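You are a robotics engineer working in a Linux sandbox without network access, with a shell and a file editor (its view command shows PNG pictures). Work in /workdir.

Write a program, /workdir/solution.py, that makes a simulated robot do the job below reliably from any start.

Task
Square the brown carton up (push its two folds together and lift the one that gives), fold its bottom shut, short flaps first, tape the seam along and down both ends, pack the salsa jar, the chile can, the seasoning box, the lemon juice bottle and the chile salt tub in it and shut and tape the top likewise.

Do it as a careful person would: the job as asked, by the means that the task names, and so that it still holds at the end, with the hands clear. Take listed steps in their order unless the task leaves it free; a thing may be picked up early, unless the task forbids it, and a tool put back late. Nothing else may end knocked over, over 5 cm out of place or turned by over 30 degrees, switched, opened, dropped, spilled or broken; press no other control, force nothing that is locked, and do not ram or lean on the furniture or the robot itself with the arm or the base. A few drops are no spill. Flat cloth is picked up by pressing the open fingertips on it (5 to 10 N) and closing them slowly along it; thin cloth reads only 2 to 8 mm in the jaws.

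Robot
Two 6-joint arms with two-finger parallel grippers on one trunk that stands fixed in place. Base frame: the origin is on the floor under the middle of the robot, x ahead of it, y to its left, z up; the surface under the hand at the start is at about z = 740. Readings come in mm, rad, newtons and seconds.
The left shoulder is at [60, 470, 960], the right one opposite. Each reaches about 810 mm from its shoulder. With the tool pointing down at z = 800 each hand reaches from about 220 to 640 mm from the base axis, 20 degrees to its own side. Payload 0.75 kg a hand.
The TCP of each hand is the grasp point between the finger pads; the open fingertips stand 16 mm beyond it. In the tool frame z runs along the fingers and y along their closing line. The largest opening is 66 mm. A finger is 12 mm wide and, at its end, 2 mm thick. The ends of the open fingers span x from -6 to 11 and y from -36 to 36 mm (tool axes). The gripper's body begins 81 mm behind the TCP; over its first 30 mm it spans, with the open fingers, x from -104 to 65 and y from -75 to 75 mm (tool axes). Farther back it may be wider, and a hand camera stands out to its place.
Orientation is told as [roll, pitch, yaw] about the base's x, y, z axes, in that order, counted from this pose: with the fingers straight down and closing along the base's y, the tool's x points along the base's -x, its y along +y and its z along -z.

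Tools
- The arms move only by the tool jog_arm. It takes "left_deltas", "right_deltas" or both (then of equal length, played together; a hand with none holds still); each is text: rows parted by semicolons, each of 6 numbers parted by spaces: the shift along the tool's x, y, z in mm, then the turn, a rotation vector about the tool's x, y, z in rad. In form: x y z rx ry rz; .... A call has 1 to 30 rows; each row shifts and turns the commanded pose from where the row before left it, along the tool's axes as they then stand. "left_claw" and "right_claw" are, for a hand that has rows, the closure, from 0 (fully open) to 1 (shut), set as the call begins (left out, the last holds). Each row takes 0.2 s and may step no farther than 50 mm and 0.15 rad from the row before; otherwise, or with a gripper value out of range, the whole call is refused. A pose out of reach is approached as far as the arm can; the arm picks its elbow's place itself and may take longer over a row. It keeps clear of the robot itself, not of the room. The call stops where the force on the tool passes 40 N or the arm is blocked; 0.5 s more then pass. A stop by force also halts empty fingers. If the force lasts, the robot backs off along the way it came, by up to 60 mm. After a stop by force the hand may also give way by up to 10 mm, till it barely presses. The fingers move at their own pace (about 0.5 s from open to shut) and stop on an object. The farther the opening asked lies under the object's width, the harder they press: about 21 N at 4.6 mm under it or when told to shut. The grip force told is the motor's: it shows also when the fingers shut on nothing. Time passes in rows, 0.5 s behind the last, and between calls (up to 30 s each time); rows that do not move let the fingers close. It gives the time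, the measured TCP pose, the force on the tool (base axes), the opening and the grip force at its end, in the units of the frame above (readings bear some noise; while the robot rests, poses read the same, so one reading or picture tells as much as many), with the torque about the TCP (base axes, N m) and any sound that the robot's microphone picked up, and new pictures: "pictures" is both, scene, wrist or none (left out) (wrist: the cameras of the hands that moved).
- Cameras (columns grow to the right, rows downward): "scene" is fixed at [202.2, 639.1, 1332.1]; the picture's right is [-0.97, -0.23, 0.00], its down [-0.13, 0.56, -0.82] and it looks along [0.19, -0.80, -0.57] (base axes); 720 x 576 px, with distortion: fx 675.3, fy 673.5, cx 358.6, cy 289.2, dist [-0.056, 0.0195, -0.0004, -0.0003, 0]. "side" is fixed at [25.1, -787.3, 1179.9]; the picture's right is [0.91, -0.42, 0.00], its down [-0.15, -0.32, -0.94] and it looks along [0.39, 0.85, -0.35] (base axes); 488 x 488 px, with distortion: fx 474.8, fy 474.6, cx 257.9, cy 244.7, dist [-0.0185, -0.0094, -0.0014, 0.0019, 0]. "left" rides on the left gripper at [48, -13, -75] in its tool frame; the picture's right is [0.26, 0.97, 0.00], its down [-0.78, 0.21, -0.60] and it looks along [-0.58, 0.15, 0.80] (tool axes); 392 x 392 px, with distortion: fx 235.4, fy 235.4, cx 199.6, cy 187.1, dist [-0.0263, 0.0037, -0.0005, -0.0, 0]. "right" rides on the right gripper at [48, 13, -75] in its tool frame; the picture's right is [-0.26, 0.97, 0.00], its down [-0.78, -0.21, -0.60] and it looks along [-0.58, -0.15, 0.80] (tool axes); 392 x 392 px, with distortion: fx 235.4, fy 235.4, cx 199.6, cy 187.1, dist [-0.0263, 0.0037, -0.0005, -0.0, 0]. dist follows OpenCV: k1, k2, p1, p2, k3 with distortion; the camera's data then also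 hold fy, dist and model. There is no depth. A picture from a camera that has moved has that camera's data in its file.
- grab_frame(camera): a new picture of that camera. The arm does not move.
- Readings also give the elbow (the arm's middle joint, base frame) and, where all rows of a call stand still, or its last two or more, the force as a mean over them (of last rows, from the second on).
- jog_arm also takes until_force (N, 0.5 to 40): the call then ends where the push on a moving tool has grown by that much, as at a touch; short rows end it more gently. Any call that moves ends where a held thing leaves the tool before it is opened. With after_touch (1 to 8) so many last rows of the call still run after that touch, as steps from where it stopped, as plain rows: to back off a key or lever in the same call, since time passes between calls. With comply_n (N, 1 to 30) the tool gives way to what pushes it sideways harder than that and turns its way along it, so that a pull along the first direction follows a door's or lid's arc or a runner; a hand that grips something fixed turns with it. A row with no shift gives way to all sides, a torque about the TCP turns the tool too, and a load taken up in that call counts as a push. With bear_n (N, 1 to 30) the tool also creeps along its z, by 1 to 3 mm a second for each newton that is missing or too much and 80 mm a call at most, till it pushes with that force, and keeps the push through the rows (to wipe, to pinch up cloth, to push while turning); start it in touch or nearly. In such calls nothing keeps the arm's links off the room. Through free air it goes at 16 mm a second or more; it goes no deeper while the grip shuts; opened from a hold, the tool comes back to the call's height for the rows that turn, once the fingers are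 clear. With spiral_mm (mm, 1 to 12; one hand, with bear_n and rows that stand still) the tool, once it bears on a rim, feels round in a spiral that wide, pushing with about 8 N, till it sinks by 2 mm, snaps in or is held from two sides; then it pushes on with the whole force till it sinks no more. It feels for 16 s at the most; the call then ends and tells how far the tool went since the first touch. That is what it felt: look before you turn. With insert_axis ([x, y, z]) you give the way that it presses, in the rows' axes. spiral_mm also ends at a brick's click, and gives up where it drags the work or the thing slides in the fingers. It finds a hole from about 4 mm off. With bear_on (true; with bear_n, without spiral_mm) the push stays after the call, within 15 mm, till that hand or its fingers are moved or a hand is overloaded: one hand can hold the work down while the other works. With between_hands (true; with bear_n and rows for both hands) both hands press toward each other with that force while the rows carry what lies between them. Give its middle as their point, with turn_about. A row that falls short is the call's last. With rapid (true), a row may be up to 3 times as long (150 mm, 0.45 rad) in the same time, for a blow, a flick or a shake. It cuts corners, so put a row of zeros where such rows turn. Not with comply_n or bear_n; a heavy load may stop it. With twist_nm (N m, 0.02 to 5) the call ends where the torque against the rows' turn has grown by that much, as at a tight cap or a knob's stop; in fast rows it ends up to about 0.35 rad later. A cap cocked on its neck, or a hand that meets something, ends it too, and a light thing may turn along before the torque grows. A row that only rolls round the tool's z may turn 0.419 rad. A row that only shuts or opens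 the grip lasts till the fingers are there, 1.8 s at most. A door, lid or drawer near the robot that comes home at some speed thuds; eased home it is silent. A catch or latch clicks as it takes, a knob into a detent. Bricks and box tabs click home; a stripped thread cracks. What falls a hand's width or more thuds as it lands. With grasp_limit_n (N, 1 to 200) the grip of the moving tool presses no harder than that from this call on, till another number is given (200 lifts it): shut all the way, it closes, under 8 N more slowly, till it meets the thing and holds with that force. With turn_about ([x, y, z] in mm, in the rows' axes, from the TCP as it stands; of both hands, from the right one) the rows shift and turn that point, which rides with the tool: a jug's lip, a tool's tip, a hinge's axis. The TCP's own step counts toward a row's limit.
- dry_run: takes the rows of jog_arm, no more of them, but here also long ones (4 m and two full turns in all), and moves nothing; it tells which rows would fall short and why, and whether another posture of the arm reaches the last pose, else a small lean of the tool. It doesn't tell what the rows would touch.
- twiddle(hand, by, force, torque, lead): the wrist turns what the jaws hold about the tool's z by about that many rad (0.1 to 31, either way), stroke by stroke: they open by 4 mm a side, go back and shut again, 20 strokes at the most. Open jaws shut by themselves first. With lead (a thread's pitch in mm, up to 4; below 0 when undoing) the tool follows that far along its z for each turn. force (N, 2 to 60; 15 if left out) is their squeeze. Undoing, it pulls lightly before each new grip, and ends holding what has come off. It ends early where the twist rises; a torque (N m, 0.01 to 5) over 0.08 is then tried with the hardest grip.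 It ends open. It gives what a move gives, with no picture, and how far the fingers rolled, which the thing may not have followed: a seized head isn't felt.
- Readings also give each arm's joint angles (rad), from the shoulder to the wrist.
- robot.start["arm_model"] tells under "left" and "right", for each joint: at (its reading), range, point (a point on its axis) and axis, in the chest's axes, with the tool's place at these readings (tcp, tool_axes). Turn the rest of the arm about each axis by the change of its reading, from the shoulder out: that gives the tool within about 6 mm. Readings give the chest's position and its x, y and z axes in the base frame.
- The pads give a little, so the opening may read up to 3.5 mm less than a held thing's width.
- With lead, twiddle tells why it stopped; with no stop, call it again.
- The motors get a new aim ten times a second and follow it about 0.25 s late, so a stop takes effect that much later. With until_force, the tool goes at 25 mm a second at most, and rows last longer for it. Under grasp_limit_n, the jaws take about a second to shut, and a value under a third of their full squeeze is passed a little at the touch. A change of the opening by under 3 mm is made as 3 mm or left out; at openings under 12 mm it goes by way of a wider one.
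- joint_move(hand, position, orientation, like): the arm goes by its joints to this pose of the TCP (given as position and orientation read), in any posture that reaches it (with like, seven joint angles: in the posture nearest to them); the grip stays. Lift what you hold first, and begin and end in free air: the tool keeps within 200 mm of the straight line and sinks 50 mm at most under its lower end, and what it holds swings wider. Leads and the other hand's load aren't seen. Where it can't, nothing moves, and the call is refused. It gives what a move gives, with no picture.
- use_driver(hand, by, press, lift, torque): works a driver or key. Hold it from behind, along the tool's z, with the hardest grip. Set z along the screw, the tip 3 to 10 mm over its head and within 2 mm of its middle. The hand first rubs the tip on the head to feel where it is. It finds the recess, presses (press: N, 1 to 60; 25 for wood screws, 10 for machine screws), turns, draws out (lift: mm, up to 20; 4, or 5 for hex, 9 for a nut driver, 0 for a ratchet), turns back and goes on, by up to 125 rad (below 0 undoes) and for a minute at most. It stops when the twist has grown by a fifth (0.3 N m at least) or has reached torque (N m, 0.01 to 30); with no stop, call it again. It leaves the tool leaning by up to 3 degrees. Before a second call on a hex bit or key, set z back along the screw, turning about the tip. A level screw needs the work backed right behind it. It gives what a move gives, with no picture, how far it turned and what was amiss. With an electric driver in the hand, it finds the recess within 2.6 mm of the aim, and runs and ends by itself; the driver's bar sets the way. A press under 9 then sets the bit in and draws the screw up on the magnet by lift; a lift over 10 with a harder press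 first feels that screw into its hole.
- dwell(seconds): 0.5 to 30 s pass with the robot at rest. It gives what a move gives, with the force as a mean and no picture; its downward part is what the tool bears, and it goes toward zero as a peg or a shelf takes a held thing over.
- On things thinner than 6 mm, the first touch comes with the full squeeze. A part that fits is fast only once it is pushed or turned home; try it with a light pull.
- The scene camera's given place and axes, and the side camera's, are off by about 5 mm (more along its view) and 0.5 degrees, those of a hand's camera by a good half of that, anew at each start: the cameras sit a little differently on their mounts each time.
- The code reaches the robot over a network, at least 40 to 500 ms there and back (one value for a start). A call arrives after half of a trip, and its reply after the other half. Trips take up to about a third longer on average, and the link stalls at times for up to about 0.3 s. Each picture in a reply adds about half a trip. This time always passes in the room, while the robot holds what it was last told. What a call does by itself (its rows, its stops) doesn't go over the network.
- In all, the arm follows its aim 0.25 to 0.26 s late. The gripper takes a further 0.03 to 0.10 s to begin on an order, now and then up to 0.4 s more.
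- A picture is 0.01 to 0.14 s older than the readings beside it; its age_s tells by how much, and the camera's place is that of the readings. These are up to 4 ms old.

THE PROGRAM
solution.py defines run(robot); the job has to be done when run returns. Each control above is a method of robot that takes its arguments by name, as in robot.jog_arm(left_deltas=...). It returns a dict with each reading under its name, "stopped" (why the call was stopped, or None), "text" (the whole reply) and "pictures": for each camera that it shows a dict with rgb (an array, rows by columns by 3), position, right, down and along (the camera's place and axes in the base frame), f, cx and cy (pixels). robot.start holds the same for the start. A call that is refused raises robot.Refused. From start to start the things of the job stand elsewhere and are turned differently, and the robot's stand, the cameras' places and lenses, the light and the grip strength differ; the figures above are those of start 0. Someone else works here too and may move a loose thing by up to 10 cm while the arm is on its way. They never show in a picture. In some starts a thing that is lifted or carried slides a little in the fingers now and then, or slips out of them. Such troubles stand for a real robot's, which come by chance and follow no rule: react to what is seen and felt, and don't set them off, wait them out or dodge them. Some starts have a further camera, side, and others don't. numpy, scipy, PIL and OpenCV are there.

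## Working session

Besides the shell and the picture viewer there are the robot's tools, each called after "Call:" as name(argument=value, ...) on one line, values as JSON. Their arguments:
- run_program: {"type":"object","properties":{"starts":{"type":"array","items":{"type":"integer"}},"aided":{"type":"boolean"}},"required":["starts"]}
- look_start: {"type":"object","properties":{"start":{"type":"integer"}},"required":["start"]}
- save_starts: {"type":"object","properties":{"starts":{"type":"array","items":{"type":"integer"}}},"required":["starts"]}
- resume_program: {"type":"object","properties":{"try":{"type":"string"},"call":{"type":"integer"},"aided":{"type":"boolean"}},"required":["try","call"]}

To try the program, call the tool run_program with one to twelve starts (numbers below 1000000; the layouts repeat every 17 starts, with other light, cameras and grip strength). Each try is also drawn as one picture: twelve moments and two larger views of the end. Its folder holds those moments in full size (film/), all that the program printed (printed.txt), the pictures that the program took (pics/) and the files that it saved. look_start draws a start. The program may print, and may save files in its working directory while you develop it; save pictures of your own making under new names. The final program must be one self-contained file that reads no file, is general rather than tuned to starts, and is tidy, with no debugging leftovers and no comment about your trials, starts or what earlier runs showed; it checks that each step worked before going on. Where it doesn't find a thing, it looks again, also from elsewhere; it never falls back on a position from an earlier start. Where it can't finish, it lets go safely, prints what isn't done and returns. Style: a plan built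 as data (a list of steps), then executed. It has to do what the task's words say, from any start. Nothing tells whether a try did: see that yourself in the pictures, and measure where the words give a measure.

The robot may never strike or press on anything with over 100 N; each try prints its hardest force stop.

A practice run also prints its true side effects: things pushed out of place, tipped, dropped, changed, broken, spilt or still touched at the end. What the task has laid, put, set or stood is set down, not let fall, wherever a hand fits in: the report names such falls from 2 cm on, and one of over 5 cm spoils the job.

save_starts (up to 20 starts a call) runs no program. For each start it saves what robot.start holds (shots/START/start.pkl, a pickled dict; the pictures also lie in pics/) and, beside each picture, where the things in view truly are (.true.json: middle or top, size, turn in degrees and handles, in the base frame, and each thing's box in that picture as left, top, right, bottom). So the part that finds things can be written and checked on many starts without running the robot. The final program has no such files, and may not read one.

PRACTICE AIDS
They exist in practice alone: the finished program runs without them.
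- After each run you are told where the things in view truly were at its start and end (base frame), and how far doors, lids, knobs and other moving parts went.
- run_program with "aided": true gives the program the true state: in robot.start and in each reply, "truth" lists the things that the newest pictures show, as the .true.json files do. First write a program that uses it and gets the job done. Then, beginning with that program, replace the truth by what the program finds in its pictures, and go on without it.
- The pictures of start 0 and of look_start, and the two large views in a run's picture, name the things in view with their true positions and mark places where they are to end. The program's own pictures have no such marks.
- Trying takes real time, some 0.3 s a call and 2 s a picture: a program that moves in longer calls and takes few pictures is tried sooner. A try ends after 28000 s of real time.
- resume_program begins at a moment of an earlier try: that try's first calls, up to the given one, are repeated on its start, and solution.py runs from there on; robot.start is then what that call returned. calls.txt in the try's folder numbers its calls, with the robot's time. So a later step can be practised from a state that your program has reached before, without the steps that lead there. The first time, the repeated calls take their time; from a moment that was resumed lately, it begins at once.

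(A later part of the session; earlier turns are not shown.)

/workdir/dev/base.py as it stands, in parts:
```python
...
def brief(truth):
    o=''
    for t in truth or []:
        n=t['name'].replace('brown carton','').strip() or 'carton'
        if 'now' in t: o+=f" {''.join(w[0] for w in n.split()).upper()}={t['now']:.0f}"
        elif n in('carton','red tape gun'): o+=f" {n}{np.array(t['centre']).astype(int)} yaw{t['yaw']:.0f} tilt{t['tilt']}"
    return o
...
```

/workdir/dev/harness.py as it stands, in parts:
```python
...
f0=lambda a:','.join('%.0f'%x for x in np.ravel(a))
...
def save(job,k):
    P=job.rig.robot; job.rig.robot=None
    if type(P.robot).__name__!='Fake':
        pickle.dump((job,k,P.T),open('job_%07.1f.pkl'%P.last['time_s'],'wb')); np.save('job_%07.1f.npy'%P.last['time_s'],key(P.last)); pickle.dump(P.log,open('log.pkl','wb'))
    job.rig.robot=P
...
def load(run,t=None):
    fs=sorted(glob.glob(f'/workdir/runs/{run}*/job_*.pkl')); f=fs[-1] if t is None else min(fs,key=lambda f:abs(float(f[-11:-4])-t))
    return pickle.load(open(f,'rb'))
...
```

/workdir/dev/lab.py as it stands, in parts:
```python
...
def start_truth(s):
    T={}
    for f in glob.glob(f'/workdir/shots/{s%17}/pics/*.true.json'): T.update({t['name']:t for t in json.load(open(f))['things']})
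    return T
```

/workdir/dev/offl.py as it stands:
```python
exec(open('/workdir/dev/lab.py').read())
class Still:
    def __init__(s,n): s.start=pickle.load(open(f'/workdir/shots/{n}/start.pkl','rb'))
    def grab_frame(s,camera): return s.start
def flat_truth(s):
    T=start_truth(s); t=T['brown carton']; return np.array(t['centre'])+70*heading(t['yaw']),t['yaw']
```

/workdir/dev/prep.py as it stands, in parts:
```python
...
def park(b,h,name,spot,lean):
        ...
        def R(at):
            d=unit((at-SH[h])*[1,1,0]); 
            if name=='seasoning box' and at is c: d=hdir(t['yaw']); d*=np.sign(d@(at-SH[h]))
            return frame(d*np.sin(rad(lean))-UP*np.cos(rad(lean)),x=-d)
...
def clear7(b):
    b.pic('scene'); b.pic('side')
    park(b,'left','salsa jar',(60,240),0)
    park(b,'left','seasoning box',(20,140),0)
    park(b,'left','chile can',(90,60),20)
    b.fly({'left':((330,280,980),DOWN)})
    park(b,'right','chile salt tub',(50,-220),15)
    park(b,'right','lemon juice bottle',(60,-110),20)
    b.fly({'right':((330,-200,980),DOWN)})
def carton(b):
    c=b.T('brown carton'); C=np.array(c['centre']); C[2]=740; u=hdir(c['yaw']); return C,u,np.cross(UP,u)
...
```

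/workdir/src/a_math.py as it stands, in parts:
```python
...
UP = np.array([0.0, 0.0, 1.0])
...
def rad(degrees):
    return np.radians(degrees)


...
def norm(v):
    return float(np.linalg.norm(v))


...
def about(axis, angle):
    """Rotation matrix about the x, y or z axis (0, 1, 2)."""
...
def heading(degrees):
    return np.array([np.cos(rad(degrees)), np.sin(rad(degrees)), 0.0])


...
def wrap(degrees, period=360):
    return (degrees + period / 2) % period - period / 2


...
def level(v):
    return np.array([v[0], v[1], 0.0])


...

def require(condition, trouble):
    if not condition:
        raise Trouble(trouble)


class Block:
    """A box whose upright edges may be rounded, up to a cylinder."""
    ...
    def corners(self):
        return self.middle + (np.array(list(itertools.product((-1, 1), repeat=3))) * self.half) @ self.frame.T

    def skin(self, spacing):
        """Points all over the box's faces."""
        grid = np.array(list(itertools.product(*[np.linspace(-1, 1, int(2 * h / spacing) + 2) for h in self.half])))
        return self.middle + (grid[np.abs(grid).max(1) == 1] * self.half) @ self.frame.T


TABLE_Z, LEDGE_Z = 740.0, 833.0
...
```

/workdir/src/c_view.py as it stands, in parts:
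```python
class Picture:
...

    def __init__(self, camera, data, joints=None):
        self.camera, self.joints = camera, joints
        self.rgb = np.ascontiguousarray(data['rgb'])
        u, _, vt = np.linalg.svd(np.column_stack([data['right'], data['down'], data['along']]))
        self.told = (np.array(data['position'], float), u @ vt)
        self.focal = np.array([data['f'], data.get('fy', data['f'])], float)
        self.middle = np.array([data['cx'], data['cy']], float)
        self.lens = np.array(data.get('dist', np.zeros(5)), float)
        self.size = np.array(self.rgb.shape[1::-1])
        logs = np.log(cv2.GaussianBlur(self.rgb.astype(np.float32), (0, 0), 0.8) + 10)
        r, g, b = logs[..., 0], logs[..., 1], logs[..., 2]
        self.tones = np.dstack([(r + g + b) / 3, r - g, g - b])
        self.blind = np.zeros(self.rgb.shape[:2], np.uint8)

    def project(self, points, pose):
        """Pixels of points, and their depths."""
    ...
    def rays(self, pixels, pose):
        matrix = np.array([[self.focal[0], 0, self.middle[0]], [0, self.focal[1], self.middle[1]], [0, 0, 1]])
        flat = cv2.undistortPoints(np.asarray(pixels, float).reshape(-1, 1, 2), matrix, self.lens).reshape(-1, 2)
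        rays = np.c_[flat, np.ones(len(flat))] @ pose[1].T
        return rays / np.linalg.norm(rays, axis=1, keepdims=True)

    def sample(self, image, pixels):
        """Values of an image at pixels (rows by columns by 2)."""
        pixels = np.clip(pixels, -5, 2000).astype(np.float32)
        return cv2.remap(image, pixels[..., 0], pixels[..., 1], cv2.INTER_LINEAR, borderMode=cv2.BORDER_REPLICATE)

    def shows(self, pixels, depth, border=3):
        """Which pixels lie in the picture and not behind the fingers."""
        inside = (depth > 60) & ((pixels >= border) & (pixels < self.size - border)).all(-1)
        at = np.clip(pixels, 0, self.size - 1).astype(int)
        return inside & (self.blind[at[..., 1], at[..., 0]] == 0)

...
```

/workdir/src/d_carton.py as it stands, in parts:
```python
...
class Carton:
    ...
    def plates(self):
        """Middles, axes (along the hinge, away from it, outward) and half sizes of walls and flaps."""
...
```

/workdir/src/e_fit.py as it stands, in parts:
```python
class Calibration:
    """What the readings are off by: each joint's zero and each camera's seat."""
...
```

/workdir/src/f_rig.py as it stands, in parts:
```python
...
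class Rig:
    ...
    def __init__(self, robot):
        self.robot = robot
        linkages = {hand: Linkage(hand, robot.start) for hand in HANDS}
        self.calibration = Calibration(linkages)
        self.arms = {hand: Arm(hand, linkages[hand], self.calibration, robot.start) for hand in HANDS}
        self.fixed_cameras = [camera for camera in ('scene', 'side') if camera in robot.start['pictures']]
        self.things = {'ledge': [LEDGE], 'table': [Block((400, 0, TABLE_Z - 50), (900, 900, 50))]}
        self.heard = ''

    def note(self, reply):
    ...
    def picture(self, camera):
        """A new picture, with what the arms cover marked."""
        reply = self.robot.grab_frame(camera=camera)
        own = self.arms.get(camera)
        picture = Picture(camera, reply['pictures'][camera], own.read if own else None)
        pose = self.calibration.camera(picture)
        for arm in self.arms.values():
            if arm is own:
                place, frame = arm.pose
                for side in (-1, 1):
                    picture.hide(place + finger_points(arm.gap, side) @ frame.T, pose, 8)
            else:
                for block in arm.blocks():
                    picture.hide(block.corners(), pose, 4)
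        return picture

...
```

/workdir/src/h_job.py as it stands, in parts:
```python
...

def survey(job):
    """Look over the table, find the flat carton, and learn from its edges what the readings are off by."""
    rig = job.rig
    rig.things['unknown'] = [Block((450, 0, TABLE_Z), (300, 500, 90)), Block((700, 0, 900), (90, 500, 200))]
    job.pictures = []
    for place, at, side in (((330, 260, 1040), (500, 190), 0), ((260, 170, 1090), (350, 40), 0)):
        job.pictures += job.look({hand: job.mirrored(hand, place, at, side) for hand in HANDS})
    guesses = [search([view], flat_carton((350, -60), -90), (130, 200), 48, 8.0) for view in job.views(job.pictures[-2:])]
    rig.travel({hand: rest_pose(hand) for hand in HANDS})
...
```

View /tmp/m.png

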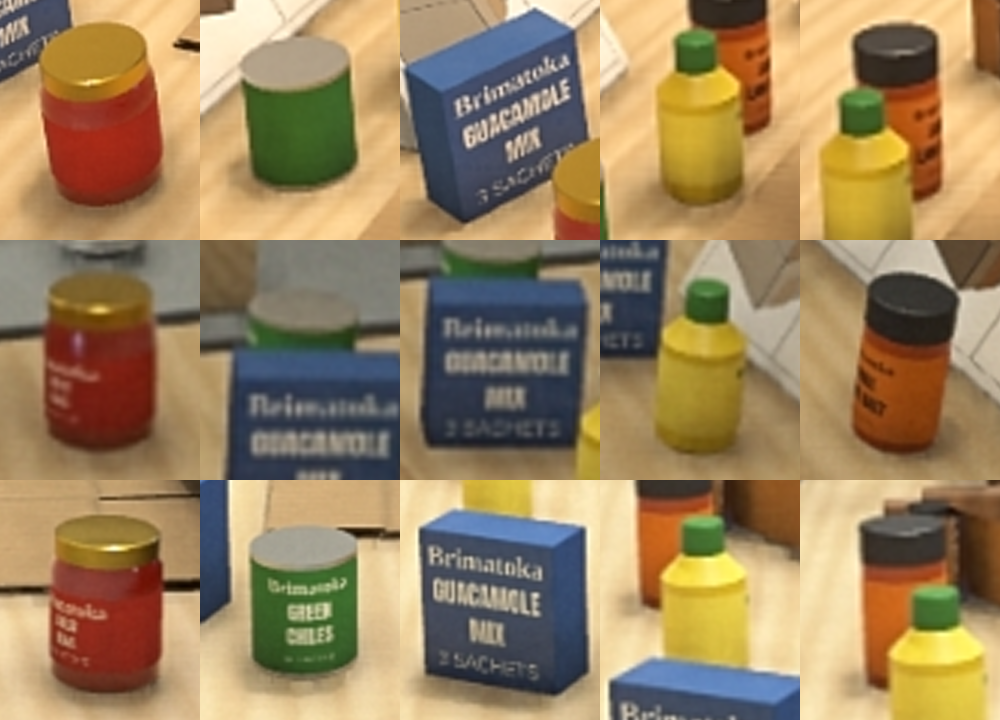

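```bash
cd /workdir; python3 - <<'EOF'
p='/workdir/src/c_view.py'; s=open(p).read()
s+='''
    def evidence(self, colour):
        """For each pixel: 1 where it has a colour, -1 where it is wood or card, 0 where it tells nothing."""
        red, yellow = self.tones[..., 1], self.tones[..., 2]
        shares = {'red': lambda: ramp(red - yellow, 0.1, 0.4) * ramp(red, 0.35, 0.6),
                  'orange': lambda: ramp(red, 0.32, 0.45) * ramp(yellow, 0.48, 0.72),
                  'yellow': lambda: ramp(yellow - red, 0.28, 0.52) * ramp(red, -0.15, 0.0),
                  'green': lambda: ramp(red, 0.05, -0.2) * ramp(yellow, 0.15, 0.35),
                  'blue': lambda: ramp(red + yellow, 0.05, -0.35),
                  'grey': lambda: 0.7 * ramp(np.abs(red) + np.abs(yellow), 0.42, 0.25)}
        brown = ramp(red + yellow, 0.25, 0.42) * ramp(red + yellow, 1.15, 0.85) * ramp(np.abs(yellow - red - 0.14), 0.38, 0.18)
        return ((shares[colour]() - brown) * (self.blind == 0)).astype(np.float32)
'''
open(p,'w').write(s)
p='/workdir/src/a_math.py'; s=open(p).read()
s=s.replace('''def require(''','''def ramp(values, zero, one):
    return np.clip((values - zero) / (one - zero), 0, 1)


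def require(''')
open(p,'w').write(s)
EOF
cat > src/g_things.py <<'EOF'
def lathe(*rings, at=(0.0, 0.0)):
    """Points on rings, each given by its radius and height."""
    return np.array([[*at, z] + radius * heading(angle) for radius, z in rings for angle in range(0, 360, 15)])


class Thing:
    """A loose thing: coloured convex parts, listed from the lowest up, and blocks to keep clear of."""

    def __init__(self, name, parts, solids, grip=0.0, period=0):
        self.name, self.parts, self.solids, self.grip, self.period = name, parts, solids, grip, period
        self.height = max(solid.middle[2] + solid.half[2] for solid in solids)
        self.foot, self.yaw = None, 0.0

    def blocks(self, foot=None, yaw=None):
        foot, frame = self.foot if foot is None else foot, about(2, rad(self.yaw if yaw is None else yaw))
        return [Block(foot + frame @ solid.middle, solid.half, frame, solid.rounding) for solid in self.solids]

    def match(self, views, foot, yaw, reach, step):
        """The best place within reach of a guess, how well the colours fit there (up to 1) and how much was seen."""
        offsets = np.arange(-reach, reach + 0.01, step)
        shifts = np.stack(np.meshgrid(offsets, offsets, [0.0], indexing='ij'), -1)[:, :, 0]
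        parts = [foot + points @ about(2, rad(yaw)).T for _, points in self.parts]
        middle, total, seen = np.vstack(parts).mean(0), np.zeros(shifts.shape[:2]), 0.0
        for picture, pose, evidence in views:
            pixels, depth = picture.project(np.vstack(parts), pose)
            if depth.min() < 70 or not picture.shows(pixels, depth, 0).any():
                continue
            moves = picture.project(middle + shifts, pose)[0] - picture.project(middle, pose)[0]
            pad = int(min(np.abs(moves).max(), 150)) + 2
            low = np.maximum(np.floor(pixels.min(0)).astype(int) - 1, -pad)
            size = np.minimum(np.ceil(pixels.max(0)).astype(int) + 2, picture.size + pad) - low
            labels = np.zeros(size[::-1] * 2, np.uint8)
            for k, points in enumerate(parts):
                outline = np.rint(((picture.project(points, pose)[0] - low) * 2 + 0.5) * 16).astype(np.int32)
                cv2.fillConvexPoly(labels, cv2.convexHull(outline), k + 1, shift=4)
            weight, fits = depth.mean() / picture.focal[0], 0
            for k, (colour, _) in enumerate(self.parts):
                mask = cv2.resize((labels == k + 1).astype(np.float32), None, fx=0.5, fy=0.5, interpolation=cv2.INTER_AREA)
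                fits = fits + cv2.matchTemplate(cut(evidence[colour], low - pad, size + 2 * pad), mask, cv2.TM_CCORR)
                seen += weight * (mask * cut(evidence['open'], low, size)).sum()
            total += weight * picture.sample(fits, moves + pad)
        best = np.unravel_index(total.argmax(), total.shape)
        return foot + shifts[best], total[best] / (seen + 250), seen

    def refine(self, views, foot, yaw, swing):
        """Place, yaw and score near a guess."""
        for reach, step, turns in ((30, 2.0, np.arange(-swing, swing + 1, 15)), (8, 1.0, (-8, -4, 0, 4, 8)), (3, 0.5, (-2, -1, 0, 1, 2))):
            found = [(*self.match(views, foot, yaw + by, reach, step), yaw + by) for by in (turns if self.period else [0])]
            foot, score, _, yaw = max(found, key=lambda one: one[1])
            if score < 0.15:
                break
        return foot, yaw, score

    def guesses(self, views, floor):
        """Places where the colour of the first part shows."""
        (colour, points), places = self.parts[0], []
        middle = (points.min(0) + points.max(0)) / 2
        for picture, pose, evidence in views:
            mask = cv2.morphologyEx((evidence[colour] > 0.5).astype(np.uint8), cv2.MORPH_CLOSE, np.ones((5, 5), np.uint8))
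            _, _, stats, centres = cv2.connectedComponentsWithStats(mask)
            for area, centre in zip(stats[1:, 4], centres[1:]):
                ray = picture.rays(centre, pose)[0]
                distance = (floor + middle[2] - pose[0][2]) / min(ray[2], -0.1)
                place, area = pose[0] + ray * distance - middle, area * (distance / picture.focal[0]) ** 2
                if 200 < area < 12000 and -100 < place[0] < 740 and abs(place[1]) < 540:
                    places.append(level(place) + floor * UP)
        places.sort(key=lambda place: -sum(norm(place - other) < 25 for other in places))
        return [place for k, place in enumerate(places) if all(norm(place - other) > 18 for other in places[:k])][:8]

    def find(self, views, floor=TABLE_Z, near=None, enough=0.42):
        """Look for the thing in pictures, each with its pose; tells whether it was found."""
        colours = {colour for colour, _ in self.parts}
        views = [(picture, pose, {'open': np.float32(picture.blind == 0), **{colour: picture.evidence(colour) for colour in colours}})
                 for picture, pose in views]
        found = [] if near is None else [self.refine(views, near, self.yaw, 0)]
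        if not found or found[0][2] < enough + 0.15:
            found += [self.refine(views, place, 0.0, min(self.period / 2, 45 if self.period == 360 else 90))
                      for place in self.guesses(views, floor) if near is None or norm(place - near) < 150]
        foot, yaw, self.score = max(found, key=lambda one: one[2], default=(None, 0, 0))
        if self.score > enough:
            self.foot, self.yaw = foot, yaw
        return self.score > enough


def cut(image, low, size):
    """A window of an image, with zeros beyond its borders."""
    return cv2.warpAffine(image, np.float32([[1, 0, -low[0]], [0, 1, -low[1]]]), (int(size[0]), int(size[1])), flags=cv2.INTER_NEAREST)


def can(radius, height, at=(0.0, 0.0)):
    return Block((*at, height / 2), (radius, radius, height / 2), rounding=radius)


def groceries():
    box = Block((0, 0, 39), (38, 17, 39))
    return [
        Thing('salsa jar', [('red', lathe((26, 1), (28, 6), (28, 56), (25, 66))), ('yellow', lathe((25.5, 66), (25.5, 76)))], [can(28, 76)], 56),
        Thing('chile can', [('green', lathe((27, 1), (27, 59))), ('grey', lathe((27, 59), (27, 60)))], [can(27, 60)], 54),
        Thing('seasoning box', [('blue', box.corners())], [box], 34, 180),
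        Thing('lemon juice bottle', [('yellow', lathe((20, 0), (21, 4), (21, 55), (10, 68))), ('green', lathe((9.5, 68), (9.5, 84)))], [can(21, 84)], 42),
        Thing('chile salt tub', [('orange', lathe((21, 0), (21, 68))), ('grey', lathe((21.5, 68), (21.5, 82)))], [can(21.5, 82)], 43)]


def tape_gun():
    """The tape gun lying on its side; its x runs from the handle to the roller."""
    handle = Block((-89, -17, 29), (64, 10, 15))
    roll = (36.0, 8.5)
    parts = [('red', handle.corners()), ('orange', lathe((54, 5), (54, 53), at=roll)), ('red', lathe((36, 53), (36, 54), at=roll))]
    return Thing('tape gun', parts, [handle, can(54, 58, roll), Block((115, -35, 28), (40, 30, 28))], 20, 360)
EOF
cat > /tmp/g2.py <<'EOF'
import sys; sys.path.insert(0,'/workdir/dev')
from harness import *
exec(open('/workdir/dev/offl.py').read().split('\n',1)[1]); import json
def start_truth(s):
    T={}
    for f in glob.glob(f'/workdir/shots/{s%17}/pics/*.true.json'): T.update({t['name']:t for t in json.load(open(f))['things']})
    return T
for r in('073_start0','073_start7'):
    job,k,T=load(r); V=job.views(job.pictures)
    for t in groceries()+[tape_gun()]:
        c=time.process_time(); ok=t.find(V); x=T['red tape gun' if 'gun' in t.name else t.name]
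        o=f"{t.name:20s} {ok} {t.score:.2f} {t.foot[:2]-x['centre'][:2]} {wrap(t.yaw-x['yaw'],t.period or 1):.0f} {time.process_time()-c:.1f}s |"; f=t.foot; y=t.yaw
        for v in V:
            t.yaw=y
            if v[0].joints is not None and t.find([v],near=f): o+=f' {f0((t.foot-f)[:2])}({t.score*10:.0f})'
        print(o)
for s in range(17):
    rig=Rig(Still(s)); T=start_truth(s); V=[(p,p.told) for p in map(rig.picture,('scene','side'))]; o=str(s)
    for t in groceries():
        ok=t.find(V); o+=f" | {t.score:.2f} "+(f0(t.foot[:2]-T[t.name]['centre'][:2]) if ok else '-')
    print(o)
EOF
timeout 400 python3 /tmp/g2.py
```

```text
salsa jar            True 0.67 [ 1.6 -2.1] 0 0.2s | 0,0(5) 0,0(7) -4,-2(7) 0,0(8) -9,-16(5) 5,13(5)
chile can            True 0.68 [ 1.5 -1.4] 0 0.2s | -2,-0(6) 12,-26(5) 2,2(5) 0,-1(6) -2,8(7) 2,12(7)
seasoning box        True 0.68 [ 0.9 -1.5] 2 1.1s | 0,-6(7) 0,0(8) 0,0(6) 2,-0(6) 3,3(8) 0,0(7) 10,9(6) 27,17(6)
lemon juice bottle   True 0.85 [ 1.1 -1.5] 0 0.2s | -1,-1(8) -1,2(7) 0,-2(8) 0,0(8) 2,0(7) 0,-1(9) 0,2(8) 0,0(8) 10,8(7) 6,10(8)
chile salt tub       True 0.52 [ 4.2 -2.7] 0 0.1s | -2,-5(6) 0,2(5) -1,-3(5) 6,-6(5) 0,-2(5) 2,-1(5)Traceback (most recent call last):
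  File "/tmp/g2.py", line 12, in <module>
    o=f"{t.name:20s} {ok} {t.score:.2f} {t.foot[:2]-x['centre'][:2]} {wrap(t.yaw-x['yaw'],t.period or 1):.0f} {time.process_time()-c:.1f}s |"; f=t.foot; y=t.yaw
                                         ~~~~~~^^^^
TypeError: 'NoneType' object is not subscriptable
```

```bash
cd /workdir; cat > /tmp/g3.py <<'EOF'
import sys; sys.path.insert(0,'/workdir/dev')
from harness import *
from PIL import Image
ims=[]
for r,ks in(('073_start0',(16,1)),('073_start7',(16,3))):
    job,k,T=load(r); V=job.views(job.pictures); g=tape_gun(); t=groceries()[4]
    for i in ks:
        p,pose=V[i]; im=cv2.resize(p.rgb,None,fx=1.5,fy=1.5)
        off=job.carton.plates()[0][0]-T['brown carton']['centre']
        for x,n in((g,'red tape gun'),(t,t.name)):
            for c,P in x.parts:
                px=p.project(level(T[n]['centre']+off)+740*UP+P@about(2,rad(T[n]['yaw'])).T,pose)[0]; cv2.polylines(im,[cv2.convexHull(((px+.5)*1.5).astype(np.int32))],True,(0,255,255),1)
        e=np.dstack([p.evidence(c) for c in('red','orange','grey')]); ims.append(np.vstack([im[:400],cv2.resize(((e+1)*127).astype(np.uint8),None,fx=1.5,fy=1.5)[:400]]))
Image.fromarray(np.hstack([i[:,150:] for i in ims[:3]])).save('/tmp/m.png')
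EOF
timeout 400 python3 /tmp/g3.py
```

```text
(no output)
```

View /tmp/m.png

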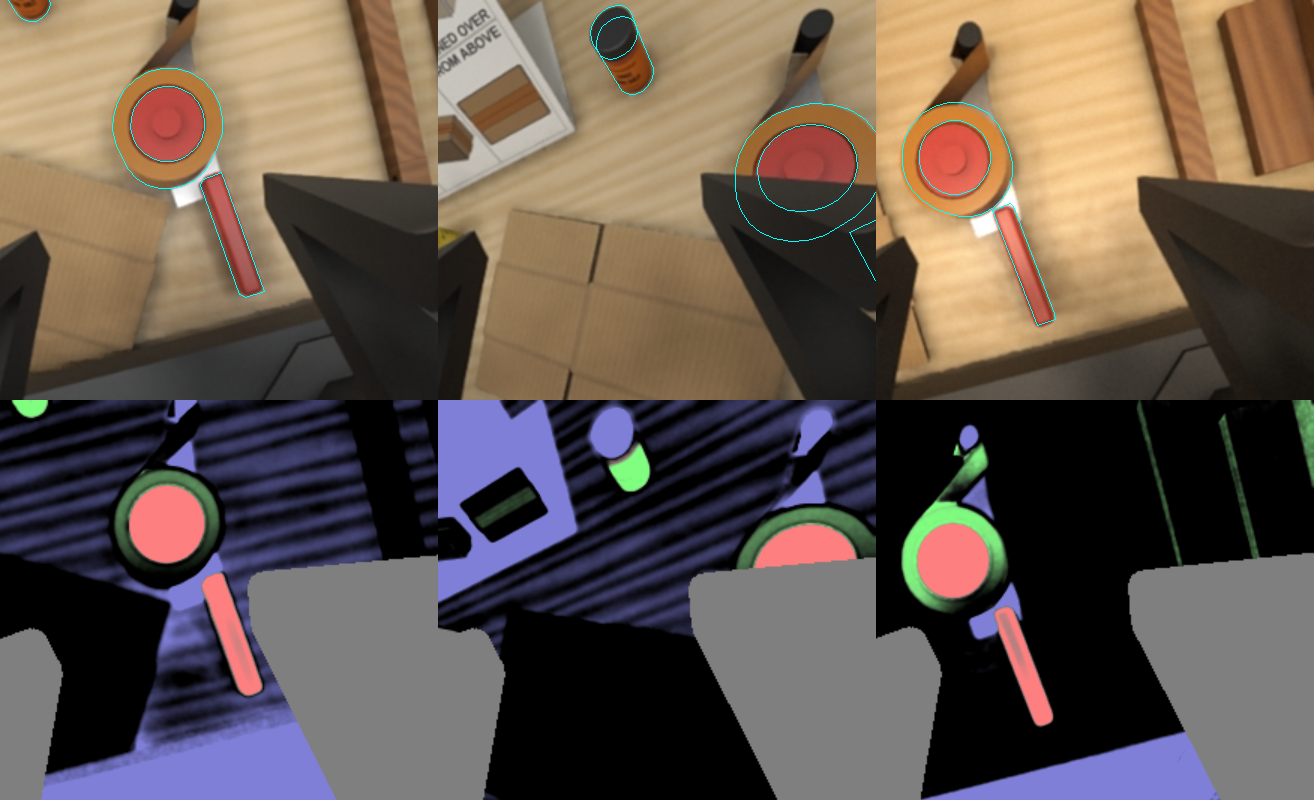

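```bash
cd /workdir; python3 - <<'EOF'
p='/workdir/src/c_view.py'; s=open(p).read()
s=s.replace("""    def evidence(self, colour):
        \"\"\"For each pixel: 1 where it has a colour, -1 where it is wood or card, 0 where it tells nothing.\"\"\"
        red, yellow = self.tones[..., 1], self.tones[..., 2]
""","""    def evidence(self, colour):
        \"\"\"For each pixel: 1 where it has a colour, -1 where it is wood or card, 0 where it tells nothing.\"\"\"
        red, yellow = self.tones[..., 1] - self.cast[0], self.tones[..., 2] - self.cast[1]
""")
s=s.replace("def __init__(self, camera, data, joints=None):\n        self.camera, self.joints = camera, joints","def __init__(self, camera, data, joints, cast):\n        self.camera, self.joints, self.cast = camera, joints, cast")
s=s.replace("0.7 * ramp(np.abs(red) + np.abs(yellow), 0.42, 0.25)","0.8 * ramp(np.abs(red) + np.abs(yellow), 0.38, 0.24)").replace("brown = ramp(red + yellow, 0.25, 0.42)","brown = ramp(red + yellow, 0.26, 0.4)")
open(p,'w').write(s)
p='/workdir/src/f_rig.py'; s=open(p).read()
s=s.replace("own.read if own else None)","own.read if own else None, self.casts[camera])")
s=s.replace("        self.heard = ''\n","        self.casts = {camera: np.zeros(2) for camera in Calibration.SLOTS}\n        self.heard = ''\n",1)
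open(p,'w').write(s)
p='/workdir/src/g_things.py'; s=open(p).read()
s=s.replace("            for k, (colour, _) in enumerate(self.parts):\n","            for k, colour in ((k, colour) for k, (colour, _) in enumerate(self.parts) if colour):\n")
s=s.replace("colours = {colour for colour, _ in self.parts}","colours = {colour for colour, _ in self.parts if colour}")
s=s.replace('''"""Places where the colour of the first part shows."""
        (colour, points), places = self.parts[0], []''','''"""Places where the colour of the marking part shows."""
        (colour, points), places = self.parts[self.mark], []''')
s=s.replace("grip=0.0, period=0):","grip, period=0, mark=0):").replace("self.grip, self.period = name, parts, solids, grip, period","self.grip, self.period, self.mark = name, parts, solids, grip, period, mark")
s=s.replace("('orange', lathe((54, 5), (54, 53), at=roll)), ('red', lathe((36, 53), (36, 54), at=roll))]","(None, lathe((54, 5), (54, 53), at=roll)), ('red', lathe((38, 53), (38, 54), at=roll))]").replace("20, 360)","20, 360, 2)")
s=s.replace("lathe((21, 0), (21, 68))), ('grey', lathe((21.5, 68), (21.5, 82)))","lathe((20.5, 0), (20.5, 67))), ('grey', lathe((21.5, 67), (21.5, 82)))")
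s=s.replace("200 < area < 12000","200 < area < 14000")
open(p,'w').write(s)
p='/workdir/src/h_job.py'; s=open(p).read()
s=s.replace('''def survey(job):''','''def balance_colours(job):
    """Take each camera's colour cast from how it shows the flat carton."""
    points = job.carton.middle + Block((0, 0, 0), (150, 100, 5)).skin(20) @ job.carton.frame.T
    for camera, cast in job.rig.casts.items():
        tones = [np.empty((0, 3))]
        for picture, pose in job.views(picture for picture in job.pictures if picture.camera == camera):
            pixels, depth = picture.project(points, pose)
            tones.append(picture.sample(picture.tones, pixels[None])[0][picture.shows(pixels, depth)])
        if len(np.vstack(tones)) > 60:
            cast[:] = np.clip(np.median(np.vstack(tones), axis=0)[1:] - [0.24, 0.38], -0.08, 0.08)


def survey(job):''')
open(p,'w').write(s)
EOF
sed -i 's/    job,k,T=load(r); V=job.views(job.pictures)/    job,k,T=load(r); job.rig.casts={c:np.zeros(2) for c in Calibration.SLOTS}; [setattr(p,"cast",job.rig.casts[p.camera]) for p in job.pictures]; balance_colours(job); print({k:(v*100).round() for k,v in job.rig.casts.items()}); V=job.views(job.pictures)/' /tmp/g2.py; timeout 400 python3 /tmp/g2.py
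```

```text
{'left': array([-6., -7.]), 'right': array([-5., -6.]), 'scene': array([-7., -8.]), 'side': array([-8., -8.])}
salsa jar            True 0.67 [ 1.7 -2. ] 0 0.3s | 0,0(5) 0,0(7) -4,-2(7) 0,0(8) -8,-15(5) 5,13(5)
chile can            True 0.67 [ 1.2 -1.1] 0 0.2s | -1,-1(6) 1,-5(6) 2,2(4) -1,-1(7) -2,10(6) 2,14(6)
seasoning box        True 0.54 [ 0.6 -1.2] 1 1.3s | 1,-7(6) 2,-2(8) 0,0(5) 15,12(5) 5,2(7) 0,0(5) 8,8(5) 28,19(5)
lemon juice bottle   True 0.85 [ 1.3 -1.7] 0 0.2s | -2,-0(8) -1,2(7) 0,-2(8) 1,2(8) 2,0(7) 0,-1(9) 0,2(8) -2,-0(8) 10,8(7) 6,10(8)
chile salt tub       True 0.51 [ 1. -1.] 0 0.3s | 2,-4(6) 2,-4(5) 12,-10(6) 4,-2(5)
tape gun             True 0.84 [ 0.7 -0.9] -1 2.5s | 2,-4(8) 0,0(8) -4,9(7) -1,2(8) -6,8(6) 0,26(6) -1,7(8) -2,6(9) 2,2(8) 2,-0(8)
{'left': array([2., 6.]), 'right': array([2., 6.]), 'scene': array([0., 8.]), 'side': array([1., 5.])}
salsa jar            True 0.57 [-6.6 -4.6] 0 0.3s | 0,0(7) -0,2(5) 0,0(7) -2,1(5) -11,-12(4) 0,0(6)
chile can            True 0.68 [-6.7 -4.5] 0 0.3s | -2,0(6) -6,-2(5) 0,0(7) 0,2(6) 3,-1(6) 0,2(8) 2,2(7) 8,4(7) 2,0(6)
seasoning box        True 0.66 [-6.  -6.1] -6 0.7s | 4,-2(6) -12,-21(6) -2,1(7) 6,-1(6) 4,-2(7) 12,2(7) 4,2(7)
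lemon juice bottle   True 0.85 [-9.1 -3.4] 0 0.2s | 0,-4(6) 0,2(6) 2,-4(8) 2,2(8) 2,-4(9) 2,-2(8) 0,0(7) 16,-41(6) 2,-4(8) 0,1(8) 0,2(8)Traceback (most recent call last):
  File "/tmp/g2.py", line 12, in <module>
    o=f"{t.name:20s} {ok} {t.score:.2f} {t.foot[:2]-x['centre'][:2]} {wrap(t.yaw-x['yaw'],t.period or 1):.0f} {time.process_time()-c:.1f}s |"; f=t.foot; y=t.yaw
                                         ~~~~~~^^^^
TypeError: 'NoneType' object is not subscriptable
```

```bash
cd /workdir; sed -i 's/0.8 \* ramp(np.abs(red) + np.abs(yellow), 0.38, 0.24)/0.8 * ramp(np.abs(red - 0.05) + np.abs(yellow - 0.11), 0.27, 0.15)/; s/brown = ramp(red + yellow, 0.26, 0.4)/brown = ramp(red + yellow, 0.31, 0.43)/; s/ramp(red + yellow, 0.05, -0.35)/ramp(red + yellow, 0.1, -0.25)/' src/c_view.py
cat > /tmp/g4.py <<'EOF'
import sys; sys.path.insert(0,'/workdir/dev')
from harness import *
np.set_printoptions(precision=2)
for r in('073_start0','073_start7'):
    job,k,T=load(r); job.rig.casts={c:np.zeros(2) for c in Calibration.SLOTS}; [setattr(p,"cast",job.rig.casts[p.camera]) for p in job.pictures]; balance_colours(job); V=job.views(job.pictures)
    off=job.carton.plates()[0][0]-T['brown carton']['centre']
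    for x in groceries():
        A={}
        for p,pose in V:
            if p.joints is None: continue
            lab=np.zeros(p.blind.shape,np.uint8)
            for k,(c,P) in enumerate(x.parts):
                px,d=p.project(level(T[x.name]['centre']+off)+740*UP+P@about(2,rad(T[x.name]['yaw'])).T,pose)
                if d.min()>70: cv2.fillConvexPoly(lab,cv2.convexHull(px.round().astype(np.int32)),k+1)
            for k,(c,P) in enumerate(x.parts):
                m=(cv2.erode((lab==k+1).astype(np.uint8),np.ones((3,3)))>0)&(p.blind==0); A.setdefault(c,[]).append(np.c_[p.tones[m][:,1:]-p.cast,p.evidence(c)[m]])
        for c,a in A.items(): a=np.vstack(a); print(x.name,c,len(a),np.percentile(a[:,0],[10,30,50,70,90]),np.percentile(a[:,1],[10,30,50,70,90]),a[:,2].mean().round(2))
EOF
timeout 400 python3 /tmp/g4.py
```

```text
salsa jar red 2097 [0.54 0.72 0.86 0.98 1.07] [0.25 0.31 0.32 0.35 0.41] 0.78
salsa jar yellow 4822 [0.12 0.22 0.23 0.24 0.25] [0.63 0.9  0.96 0.99 1.02] 0.87
chile can green 1432 [-0.41 -0.39 -0.33 -0.17  0.  ] [0.39 0.58 0.76 0.79 0.81] 0.75
chile can grey 3588 [0.04 0.04 0.04 0.05 0.05] [0.07 0.07 0.08 0.09 0.1 ] 0.8
seasoning box blue 14219 [-0.3  -0.24 -0.07  0.01  0.08] [-0.35 -0.32 -0.2  -0.08  0.06] 0.69
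lemon juice bottle yellow 8349 [0.16 0.17 0.18 0.2  0.23] [0.89 0.99 1.02 1.12 1.29] 0.98
lemon juice bottle green 1315 [-0.5  -0.42 -0.39 -0.35 -0.21] [0.59 0.69 0.73 0.76 0.83] 0.96
chile salt tub orange 2584 [0.58 0.65 0.67 0.69 0.71] [0.61 0.81 0.9  0.97 1.08] 0.87
chile salt tub grey 1595 [0.03 0.05 0.06 0.11 0.15] [0.06 0.07 0.1  0.14 0.23] 0.6
salsa jar red 3806 [0.61 0.83 0.96 1.1  1.19] [0.27 0.33 0.36 0.38 0.42] 0.85
salsa jar yellow 2265 [0.22 0.24 0.25 0.25 0.31] [0.53 0.79 0.96 0.99 1.01] 0.66
chile can green 6399 [-0.45 -0.42 -0.39 -0.34 -0.1 ] [0.58 0.7  0.73 0.76 0.8 ] 0.88
chile can grey 3675 [0.07 0.07 0.08 0.09 0.09] [0.09 0.1  0.11 0.12 0.14] 0.79
seasoning box blue 9535 [-0.28 -0.25 -0.19 -0.    0.1 ] [-0.38 -0.36 -0.32 -0.15  0.03] 0.75
lemon juice bottle yellow 9777 [0.14 0.18 0.19 0.2  0.24] [0.86 0.97 1.06 1.14 1.35] 0.96
lemon juice bottle green 1539 [-0.48 -0.41 -0.37 -0.3  -0.11] [0.55 0.69 0.72 0.76 0.85] 0.9
chile salt tub orange 8502 [0.2  0.64 0.67 0.7  0.72] [0.57 0.79 0.91 1.04 1.17] 0.72
chile salt tub grey 5647 [0.05 0.06 0.07 0.13 0.17] [0.04 0.05 0.06 0.13 0.23] 0.55
```

```bash
cd /workdir; sed -i 's/for other in places\[:k\])\]\[:8\]/for other in places[:k])][:16]/; s/abs(place\[1\]) < 540/abs(place[1]) < 480/' src/g_things.py; sed -i 's/| {f0((t.foot-f)\[:2\])}/ /' /tmp/g2.py; timeout 400 python3 /tmp/g2.py 2>&1 | cut -c1-130
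```

```text
{'left': array([-6., -7.]), 'right': array([-5., -6.]), 'scene': array([-7., -8.]), 'side': array([-8., -8.])}
salsa jar            True 0.67 [ 1.7 -2. ] 0 0.4s | 0,0(5) 0,0(7) -4,-2(7) 0,0(8) -8,-15(5) 5,13(5)
chile can            True 0.68 [ 1.2 -1.1] 0 0.2s | -1,-2(6) 2,-8(6) 2,2(4) 0,-1(7) -2,10(7) 2,14(6)
seasoning box        True 0.63 [ 0.2 -1.1] 1 1.0s | 1,-6(7) 2,-2(8) 1,-0(6) 29,5(5) 4,2(8) 0,0(6) 10,9(6) 29,18(6)
lemon juice bottle   True 0.85 [ 1.3 -1.7] 0 0.2s | -2,-0(8) -1,2(7) 0,-2(8) 1,2(8) 2,0(7) 0,-1(9) 0,2(8) -1,1(8) 10,8(7) 6,10(8)
chile salt tub       True 0.55 [ 1. -1.] 0 0.4s | 2,-4(6) 0,0(5) 2,-4(5) 10,-8(6) 0,0(5) 4,-2(5)
tape gun             True 0.84 [ 0.7 -0.9] -1 4.6s | 2,-4(8) 0,0(8) -4,9(7) -1,2(8) -6,8(6) 0,26(6) -1,7(8) -2,6(9) 2,2(8) 2,-0(8)
{'left': array([2., 6.]), 'right': array([2., 6.]), 'scene': array([0., 8.]), 'side': array([1., 5.])}
salsa jar            True 0.58 [-6.6 -4.6] 0 0.4s | 0,0(7) -0,2(5) 0,0(7) -2,1(5) -11,-12(4) 0,0(6)
chile can            True 0.68 [-6.8 -4.6] 0 0.3s | -2,-2(6) -4,-0(5) 1,-2(7) 0,2(6) 3,-1(7) 0,2(8) 2,2(7) 8,4(7) 2,0(7)
seasoning box        True 0.72 [-6.4 -5.2] -5 0.6s | 2,-2(7) -8,-17(6) 0,0(7) 0,1(7) 4,-2(7) 11,3(7) 3,0(7)
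lemon juice bottle   True 0.85 [-9.1 -3.4] 0 0.3s | 0,-4(6) 0,2(6) 2,-4(8) 2,2(8) 2,-4(9) 2,-2(8) 0,0(7) 16,-41(6) 2,-4(8) 0,1(8) 
chile salt tub       True 0.48 [-7.7 -3.6] 0 0.5s | 3,1(5) 2,-6(4) -2,1(5) 1,-3(6) 8,-1(6) 0,0(6) -3,-1(5)
tape gun             True 0.85 [-8.1 -2.3] 0 4.1s | 0,0(9) -2,2(7) 1,1(8) -6,10(7) -6,11(7) -0,3(8) -3,7(6) 0,-1(9) -1,2(8)
0 | 0.72 5,4 | 0.74 5,4 | 0.67 2,6 | 0.77 2,5 | 0.51 4,4
1 | 0.48 16,-1 | 0.60 4,18 | 0.54 17,-3 | 0.61 6,21 | 0.44 -102,-226
2 | 0.58 4,0 | 0.23 - | 0.58 7,0 | 0.61 4,3 | 0.41 -
3 | 0.62 -3,-16 | 0.44 0,-21 | 0.57 -4,-17 | 0.68 -6,-14 | 0.46 -163,-183
4 | 0.69 -4,-8 | 0.67 -3,-10 | 0.61 -5,-10 | 0.71 -6,-9 | 0.50 -4,-3
5 | 0.71 -2,-2 | 0.51 -1,-1 | 0.52 -0,-2 | 0.34 - | 0.34 -
6 | 0.63 -1,-1 | 0.35 - | 0.52 -8,11 | 0.66 -9,11 | 0.47 -5,9
7 | 0.65 2,-6 | 0.68 5,-8 | 0.68 2,-6 | 0.85 5,-9 | 0.43 -90,-89
8 | 0.61 2,-2 | 0.47 2,-5 | 0.61 1,3 | 0.72 2,2 | 0.47 5,5
9 | 0.70 3,7 | 0.59 5,5 | 0.58 -2,14 | 0.71 -3,13 | 0.49 -1,15
10 | 0.70 0,-0 | 0.64 1,-2 | 0.73 0,-2 | 0.77 1,-2 | 0.49 7,-14
11 | 0.46 -0,0 | 0.55 -3,1 | 0.58 -4,4 | 0.73 2,-1 | 0.55 3,-1
12 | 0.49 -4,10 | 0.57 -4,12 | 0.73 -2,12 | 0.75 -2,11 | 0.52 -1,5
13 | 0.58 1,13 | 0.57 -1,8 | 0.59 -0,7 | 0.62 1,11 | 0.33 -
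14 | 0.80 0,-1 | 0.69 2,0 | 0.74 2,-1 | 0.78 2,-0 | 0.50 6,0
15 | 0.61 -5,1 | 0.66 -4,-1 | 0.69 -5,2 | 0.73 -6,1 | 0.47 -4,2
16 | 0.82 5,-7 | 0.71 7,-9 | 0.64 0,6 | 0.70 0,10 | 0.40 -
```

```bash
cd /workdir; python3 - <<'EOF'
p='/workdir/src/c_view.py'; s=open(p).read()
s=s.replace("""                  'grey': lambda""","""                  'black': lambda: ramp(np.abs(red - 0.06) + np.abs(yellow - 0.1), 0.4, 0.22) * ramp(self.tones[..., 0], 4.9, 4.6),
                  'grey': lambda""")
open(p,'w').write(s)
p='/workdir/src/g_things.py'; s=open(p).read()
s=s.replace("('grey', lathe((21.5, 67)","('black', lathe((21.5, 67)")
s=s.replace("def find(self, views, floor=TABLE_Z, near=None, enough=0.42):","def find(self, views, floor=TABLE_Z, near=None, taken=(), enough=0.4):")
s=s.replace("""        foot, yaw, self.score = max(found""","""        found = [one for one in found if all(block.distance(one[0] + 20 * UP) > 8 for block in taken)]
        foot, yaw, self.score = max(found""")
s=s.replace('''each with its pose; tells whether it was found."""''','''each with its pose, outside the blocks taken; tells whether it was found."""''')
open(p,'w').write(s)
EOF
timeout 400 python3 /tmp/g2.py 2>&1 | cut -c1-90 | grep -v "^[0-9]* |" | grep tub; cat runs/038*/solution.py runs/039*/solution.py; grep -v "^truly" runs/039*/printed.txt | head -20;  cat runs/040*/printed.txt | cut -c1-200 | head -30
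```

```text
chile salt tub       True 0.63 [ 1. -1.] 0 0.4s | 2,-4(6) 0,0(6) 2,-4(6) 6,-6(6) 0,0(5) 4,
chile salt tub       True 0.57 [-8.3 -3.1] 0 0.5s | -6,3(4) 0,0(5) -2,2(5) 2,0(6) 2,-4(4) 
import sys; sys.path.insert(0,'/workdir/dev')
from prep import *
def run(robot):
    b=Dev(robot)
    st=lambda n,s=False: status(b,n,s)
    st('s'); C,u,v=carton(b); h='left'
    R=frame(-UP,x=-v); P=C+35*u
    b.fly({h:tipat(P+60*UP,R)},{h:0}); b.to(h,*tipat(P+2*UP,R),step=10); st('press')
    Q=rv(UP*rad(-15))
    b.to(h,*tipat(P+2*UP,Q@R),turn=0.04); st('rot')
    b.to(h,*tipat(P+2*UP+[0,30,0],R),turn=0.04,step=5); st('rot')
    b.to(h,*tipat(P+2*UP+[-17,66,0],R),step=5); st('drag')
    b.by(h,(0,0,70)); st('up'); C,u,v=carton(b)
    oR=(0,-34,16)
    def RR(lean): return frame(-u*np.sin(rad(lean))-UP*np.cos(rad(lean)),x=-v)
    RL=frame(-v*np.sin(rad(25))-UP*np.cos(rad(25)),x=-u); oL=(0,2*np.sign(-RL[:,1]@v),16)
    E=C+119*v+15*u; CR=C+105*u+70*v
    def tip(): p,R=b.pose(h); d=p+R@oL-E; return np.array([d@u,d@v,d[2]]).round(1)
    b.fly({h:tipat(E+60*UP,RL,oL),'right':tipat(CR+160*u+70*UP,RR(20),oR)},{h:1,'right':0})
    for d in (-6,-3,0,2.5,5,7.5):
        b.to(h,*tipat(E+d*v+26*UP,RL,oL))
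        b.settle(h,*tipat(E+d*v+18*UP,RL,oL),tol=1,n=3); t0=tip()
        b.by(h,(0,0,-24),step=6); print('tip',t0,tip())
        if d==-6: z0=tip()[2]
        elif tip()[2]<z0-4: break
    b.by(h,(0,0,-5),step=3); b.pic(h,'LL'); print(tip())
    b.to('right',*tipat(CR+158*u-4*UP,RR(25),oR),step=10); st('a0')
    b.to('right',*tipat(CR+128*u+1*UP,RR(25),oR),step=4); st('a1',True)
    def arc(a,r=130): return tipat(CR+2*UP+r*(u*np.cos(rad(a))+UP*np.sin(rad(a))),RR(min(25+a,60)),oR)
    for k,a in enumerate([10,20,32,45]):
        b.to('right',*arc(a),step=5); st(f'b{k}',True); print(tip())
import sys; sys.path.insert(0,'/workdir/dev')
from prep import *
def run(robot):
    b=Dev(robot)
    st=lambda n,s=False: status(b,n,s)
    st('s'); C,u,v=carton(b)
    oR=(0,-34,16)
    def RR(lean): return frame(-u*np.sin(rad(lean))-UP*np.cos(rad(lean)),x=-v)
    CR=C+105*u+35*v
    def tip(): p,R=b.pose('right'); d=p+R@oR-CR; print('   tip',np.array([d@u,d@v,d[2]]).round(1))
    b.to('right',*tipat(CR+155*u+30*UP,RR(25),oR))
    b.to('right',*tipat(CR+155*u-3*UP,RR(25),oR),step=10); tip()
    b.to('right',*tipat(CR+132*u+1*UP,RR(25),oR),step=4); st('a1'); tip()
    def arc(a,r=130): return tipat(CR+4*UP+r*(u*np.cos(rad(a))+UP*np.sin(rad(a))),RR(25),oR)
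    for k,a in enumerate([8,15,24,34,44]):
        b.to('right',*arc(a),step=5); st(f'b{k}',True); tip()
    for k,a in enumerate([30,12]):
        b.to('right',*arc(a,142),step=8); st(f'c{k}',True); tip()
    b.by('left',25*v+40*UP); st('d',True)
s [293, 130, 742] yaw-88.0 tilt0 a=2.0 t=140.4 | l p=[422. 120. 753.] d=[ -2.   3. -11.] F=[-13.  10.  15.] g=0.0 | r p=[ 369. -105.  840.] d=[ 2.  0. -3.] F=[-1. -1.  1.] g=65.7
   tip [152.1   2.7   4.1]
a1 [293, 130, 742] yaw-88.0 tilt0 a=2.0 t=146.0 | l p=[422. 120. 753.] d=[ -2.   3. -10.] F=[-10.   8.  15.] g=0.0 | r p=[338. -86. 773.] d=[-3.  5. -3.] F=[ -8. -13.   8.] g=65.9
   tip [136.6   1.9   3.7]
b0 [293, 130, 742] yaw-88.0 tilt0 a=4.7 t=148.4 | l p=[422. 120. 753.] d=[ -2.   3. -10.] F=[-12.  10.  14.] g=0.0 | r p=[335. -85. 780.] d=[-0.  6. 11.] F=[ 1. -0. -8.] g=65.9
   tip [135.7  -0.8  11.2]
b1 [293, 130, 742] yaw-88.0 tilt0 a=10.6 t=150.9 | l p=[423. 120. 753.] d=[ -2.   3. -10.] F=[-10.   9.  14.] g=0.0 | r p=[334. -82. 795.] d=[ 1.  7. 12.] F=[  1.  -1. -11.] g=65.9
   tip [133.3  -1.6  26.3]
b2 [294, 130, 742] yaw-88.0 tilt0 a=2.0 t=153.6 | l p=[423. 120. 753.] d=[ -2.   3. -11.] F=[-9.  8. 14.] g=0.0 | r p=[333. -71. 817.] d=[2. 2. 9.] F=[ 1.  1. -8.] g=65.7
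   tip [121.3  -2.7  48.5]
b3 [294, 130, 742] yaw-88.0 tilt0 a=2.0 t=156.2 | l p=[423. 120. 753.] d=[ -2.   3. -11.] F=[-9.  8. 14.] g=0.0 | r p=[333. -60. 835.] d=[ 1.  3. 10.] F=[ 1.  0. -8.] g=65.7
   tip [110.8  -1.9  66.6]
b4 [294, 130, 742] yaw-88.0 tilt0 a=2.0 t=158.9 | l p=[423. 120. 753.] d=[ -2.   3. -11.] F=[-7.  6. 15.] g=0.0 | r p=[333. -45. 854.] d=[ 1.  2. 10.] F=[-1. -0. -6.] g=65.7
   tip [95.6 -1.3 85.1]
c0 [294, 130, 742] yaw-88.0 tilt0 a=2.0 t=161.6 | l p=[423. 120. 753.] d=[ -3.   3. -11.] F=[-6.  6. 14.] g=0.0 | r p=[334. -70. 838.] d=[ 2. -2.  6.] F=[ 8. 10. -5.] g=65.7
   tip [120.7  -1.7  69.1]
c1 [294, 130, 742] yaw-88.0 tilt0 a=2.0 t=164.4 | l p=[423. 120. 753.] d=[ -3.   3. -11.] F=[-7.  6. 15.] g=0.0 | r p=[336. -83. 810.] d=[-1. -6. -8.] F=[2. 2. 4.] g=65.7
   tip [132.8   1.5  40.7]
d [294, 130, 742] yaw-88.0 tilt0 a=2.0 t=166.4 | l p=[444. 123. 784.] d=[ 1.  2. -2.] F=[-16.  11.   3.] g=0.0 | r p=[337. -83. 809.] d=[-1. -5. -7.] F=[0. 1. 4.] g=65.7
s [293, 130, 742] yaw-88.0 tilt0 a=2.0 t=140.4 | l p=[422. 120. 753.] d=[ -2.   3. -11.] F=[-13.  10.  15.] g=0.0 | r p=[ 369. -105.  840.] d=[ 2.  0. -3.] F=[-1. -1.  1.] g=65.7
   tip [152.2   2.6   3.9]
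a1 [293, 130, 742] yaw-88.0 tilt0 a=2.0 t=146.3 | l p=[423. 120. 753.] d=[ -2.   3. -10.] F=[-12.  10.  15.] g=0.0 | r p=[339. -86. 772.] d=[-4. 10. -2.] F=[-10. -17.  11.] g=65.9
   tip [136.1   3.    3.7]
b0 [295, 132, 742] yaw-89.0 tilt0 a=3.8 t=148.8 | l p=[424. 121. 753.] d=[ -3.   2. -10.] F=[-10.   8.  14.] g=0.0 | r p=[338. -82. 776.] d=[-3. 14. 13.] F=[-2. -7. -6.] g=65.9
   tip [133.3   1.8   8.1]
b1 [295, 133, 742] yaw-89.0 tilt0 a=8.5 t=151.0 | l p=[424. 122. 753.] d=[ -4.   2. -11.] F=[-9.  8. 14.] g=0.0 | r p=[337. -79. 788.] d=[-2. 14. 16.] F=[  0.  -7. -10.] g=65.9
   tip [130.7   0.5  19.6]
b2 [296, 133, 746] yaw-89.0 tilt2 a=11.5 FT=-6 t=153.4 | l p=[425. 122. 753.] d=[ -4.   2. -11.] F=[-8.  8. 15.] g=0.0 | r p=[336. -77. 799.] d=[-1. 17. 22.] F=[ -1.  -7. -13.] g=65.9
   tip [128.4  -0.6  31.5]
b3 [296, 133, 749] yaw-89.0 tilt3 a=11.9 FT=-11 BB=4 t=156.2 | l p=[425. 122. 754.] d=[ -5.   2. -12.] F=[-6.  6. 16.] g=0.0 | r p=[336. -74. 806.] d=[-2. 25. 34.] F=[ -1. -10. -20.] g=65.9
   tip [126.7  -1.1  39.2]
b4 [299, 139, 742] yaw-89.0 tilt1 a=33.8 t=158.9 | l p=[428. 126. 753.] d=[ -8.  -2. -11.] F=[-5.  7. 14.] g=0.0 | r p=[340. -49. 842.] d=[-6. 13. 14.] F=[ 1. -4. -4.] g=65.9
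   tip [100.5   4.3  74. ]
c0 [299, 139, 742] yaw-89.0 tilt0 a=11.1 t=161.6 | l p=[428. 125. 753.] d=[ -8.  -2. -11.] F=[-4.  5. 13.] g=0.0 | r p=[333. -66. 833.] d=[ 2. -1.  8.] F=[ 8. 10. -6.] g=65.7
   tip [116.7  -1.7  64.4]
c1 [299, 139, 742] yaw-89.0 tilt0 a=11.1 t=164.4 | l p=[428. 125. 753.] d=[ -8.  -2. -11.] F=[-4.  6. 13.] g=0.0 | r p=[337. -78. 808.] d=[-2. -4. -7.] F=[1. 2. 4.] g=65.7
   tip [128.4   2.2  38.9]
d [299, 139, 742] yaw-89.0 tilt0 a=11.1 t=166.4 | l p=[444. 122. 784.] d=[ 1.  2. -2.] F=[-16.  12.   3.] g=0.0 | r p=[337. -79. 807.] d=[-1. -4. -6.] F=[ 0. -0.  3.] g=65.7
```

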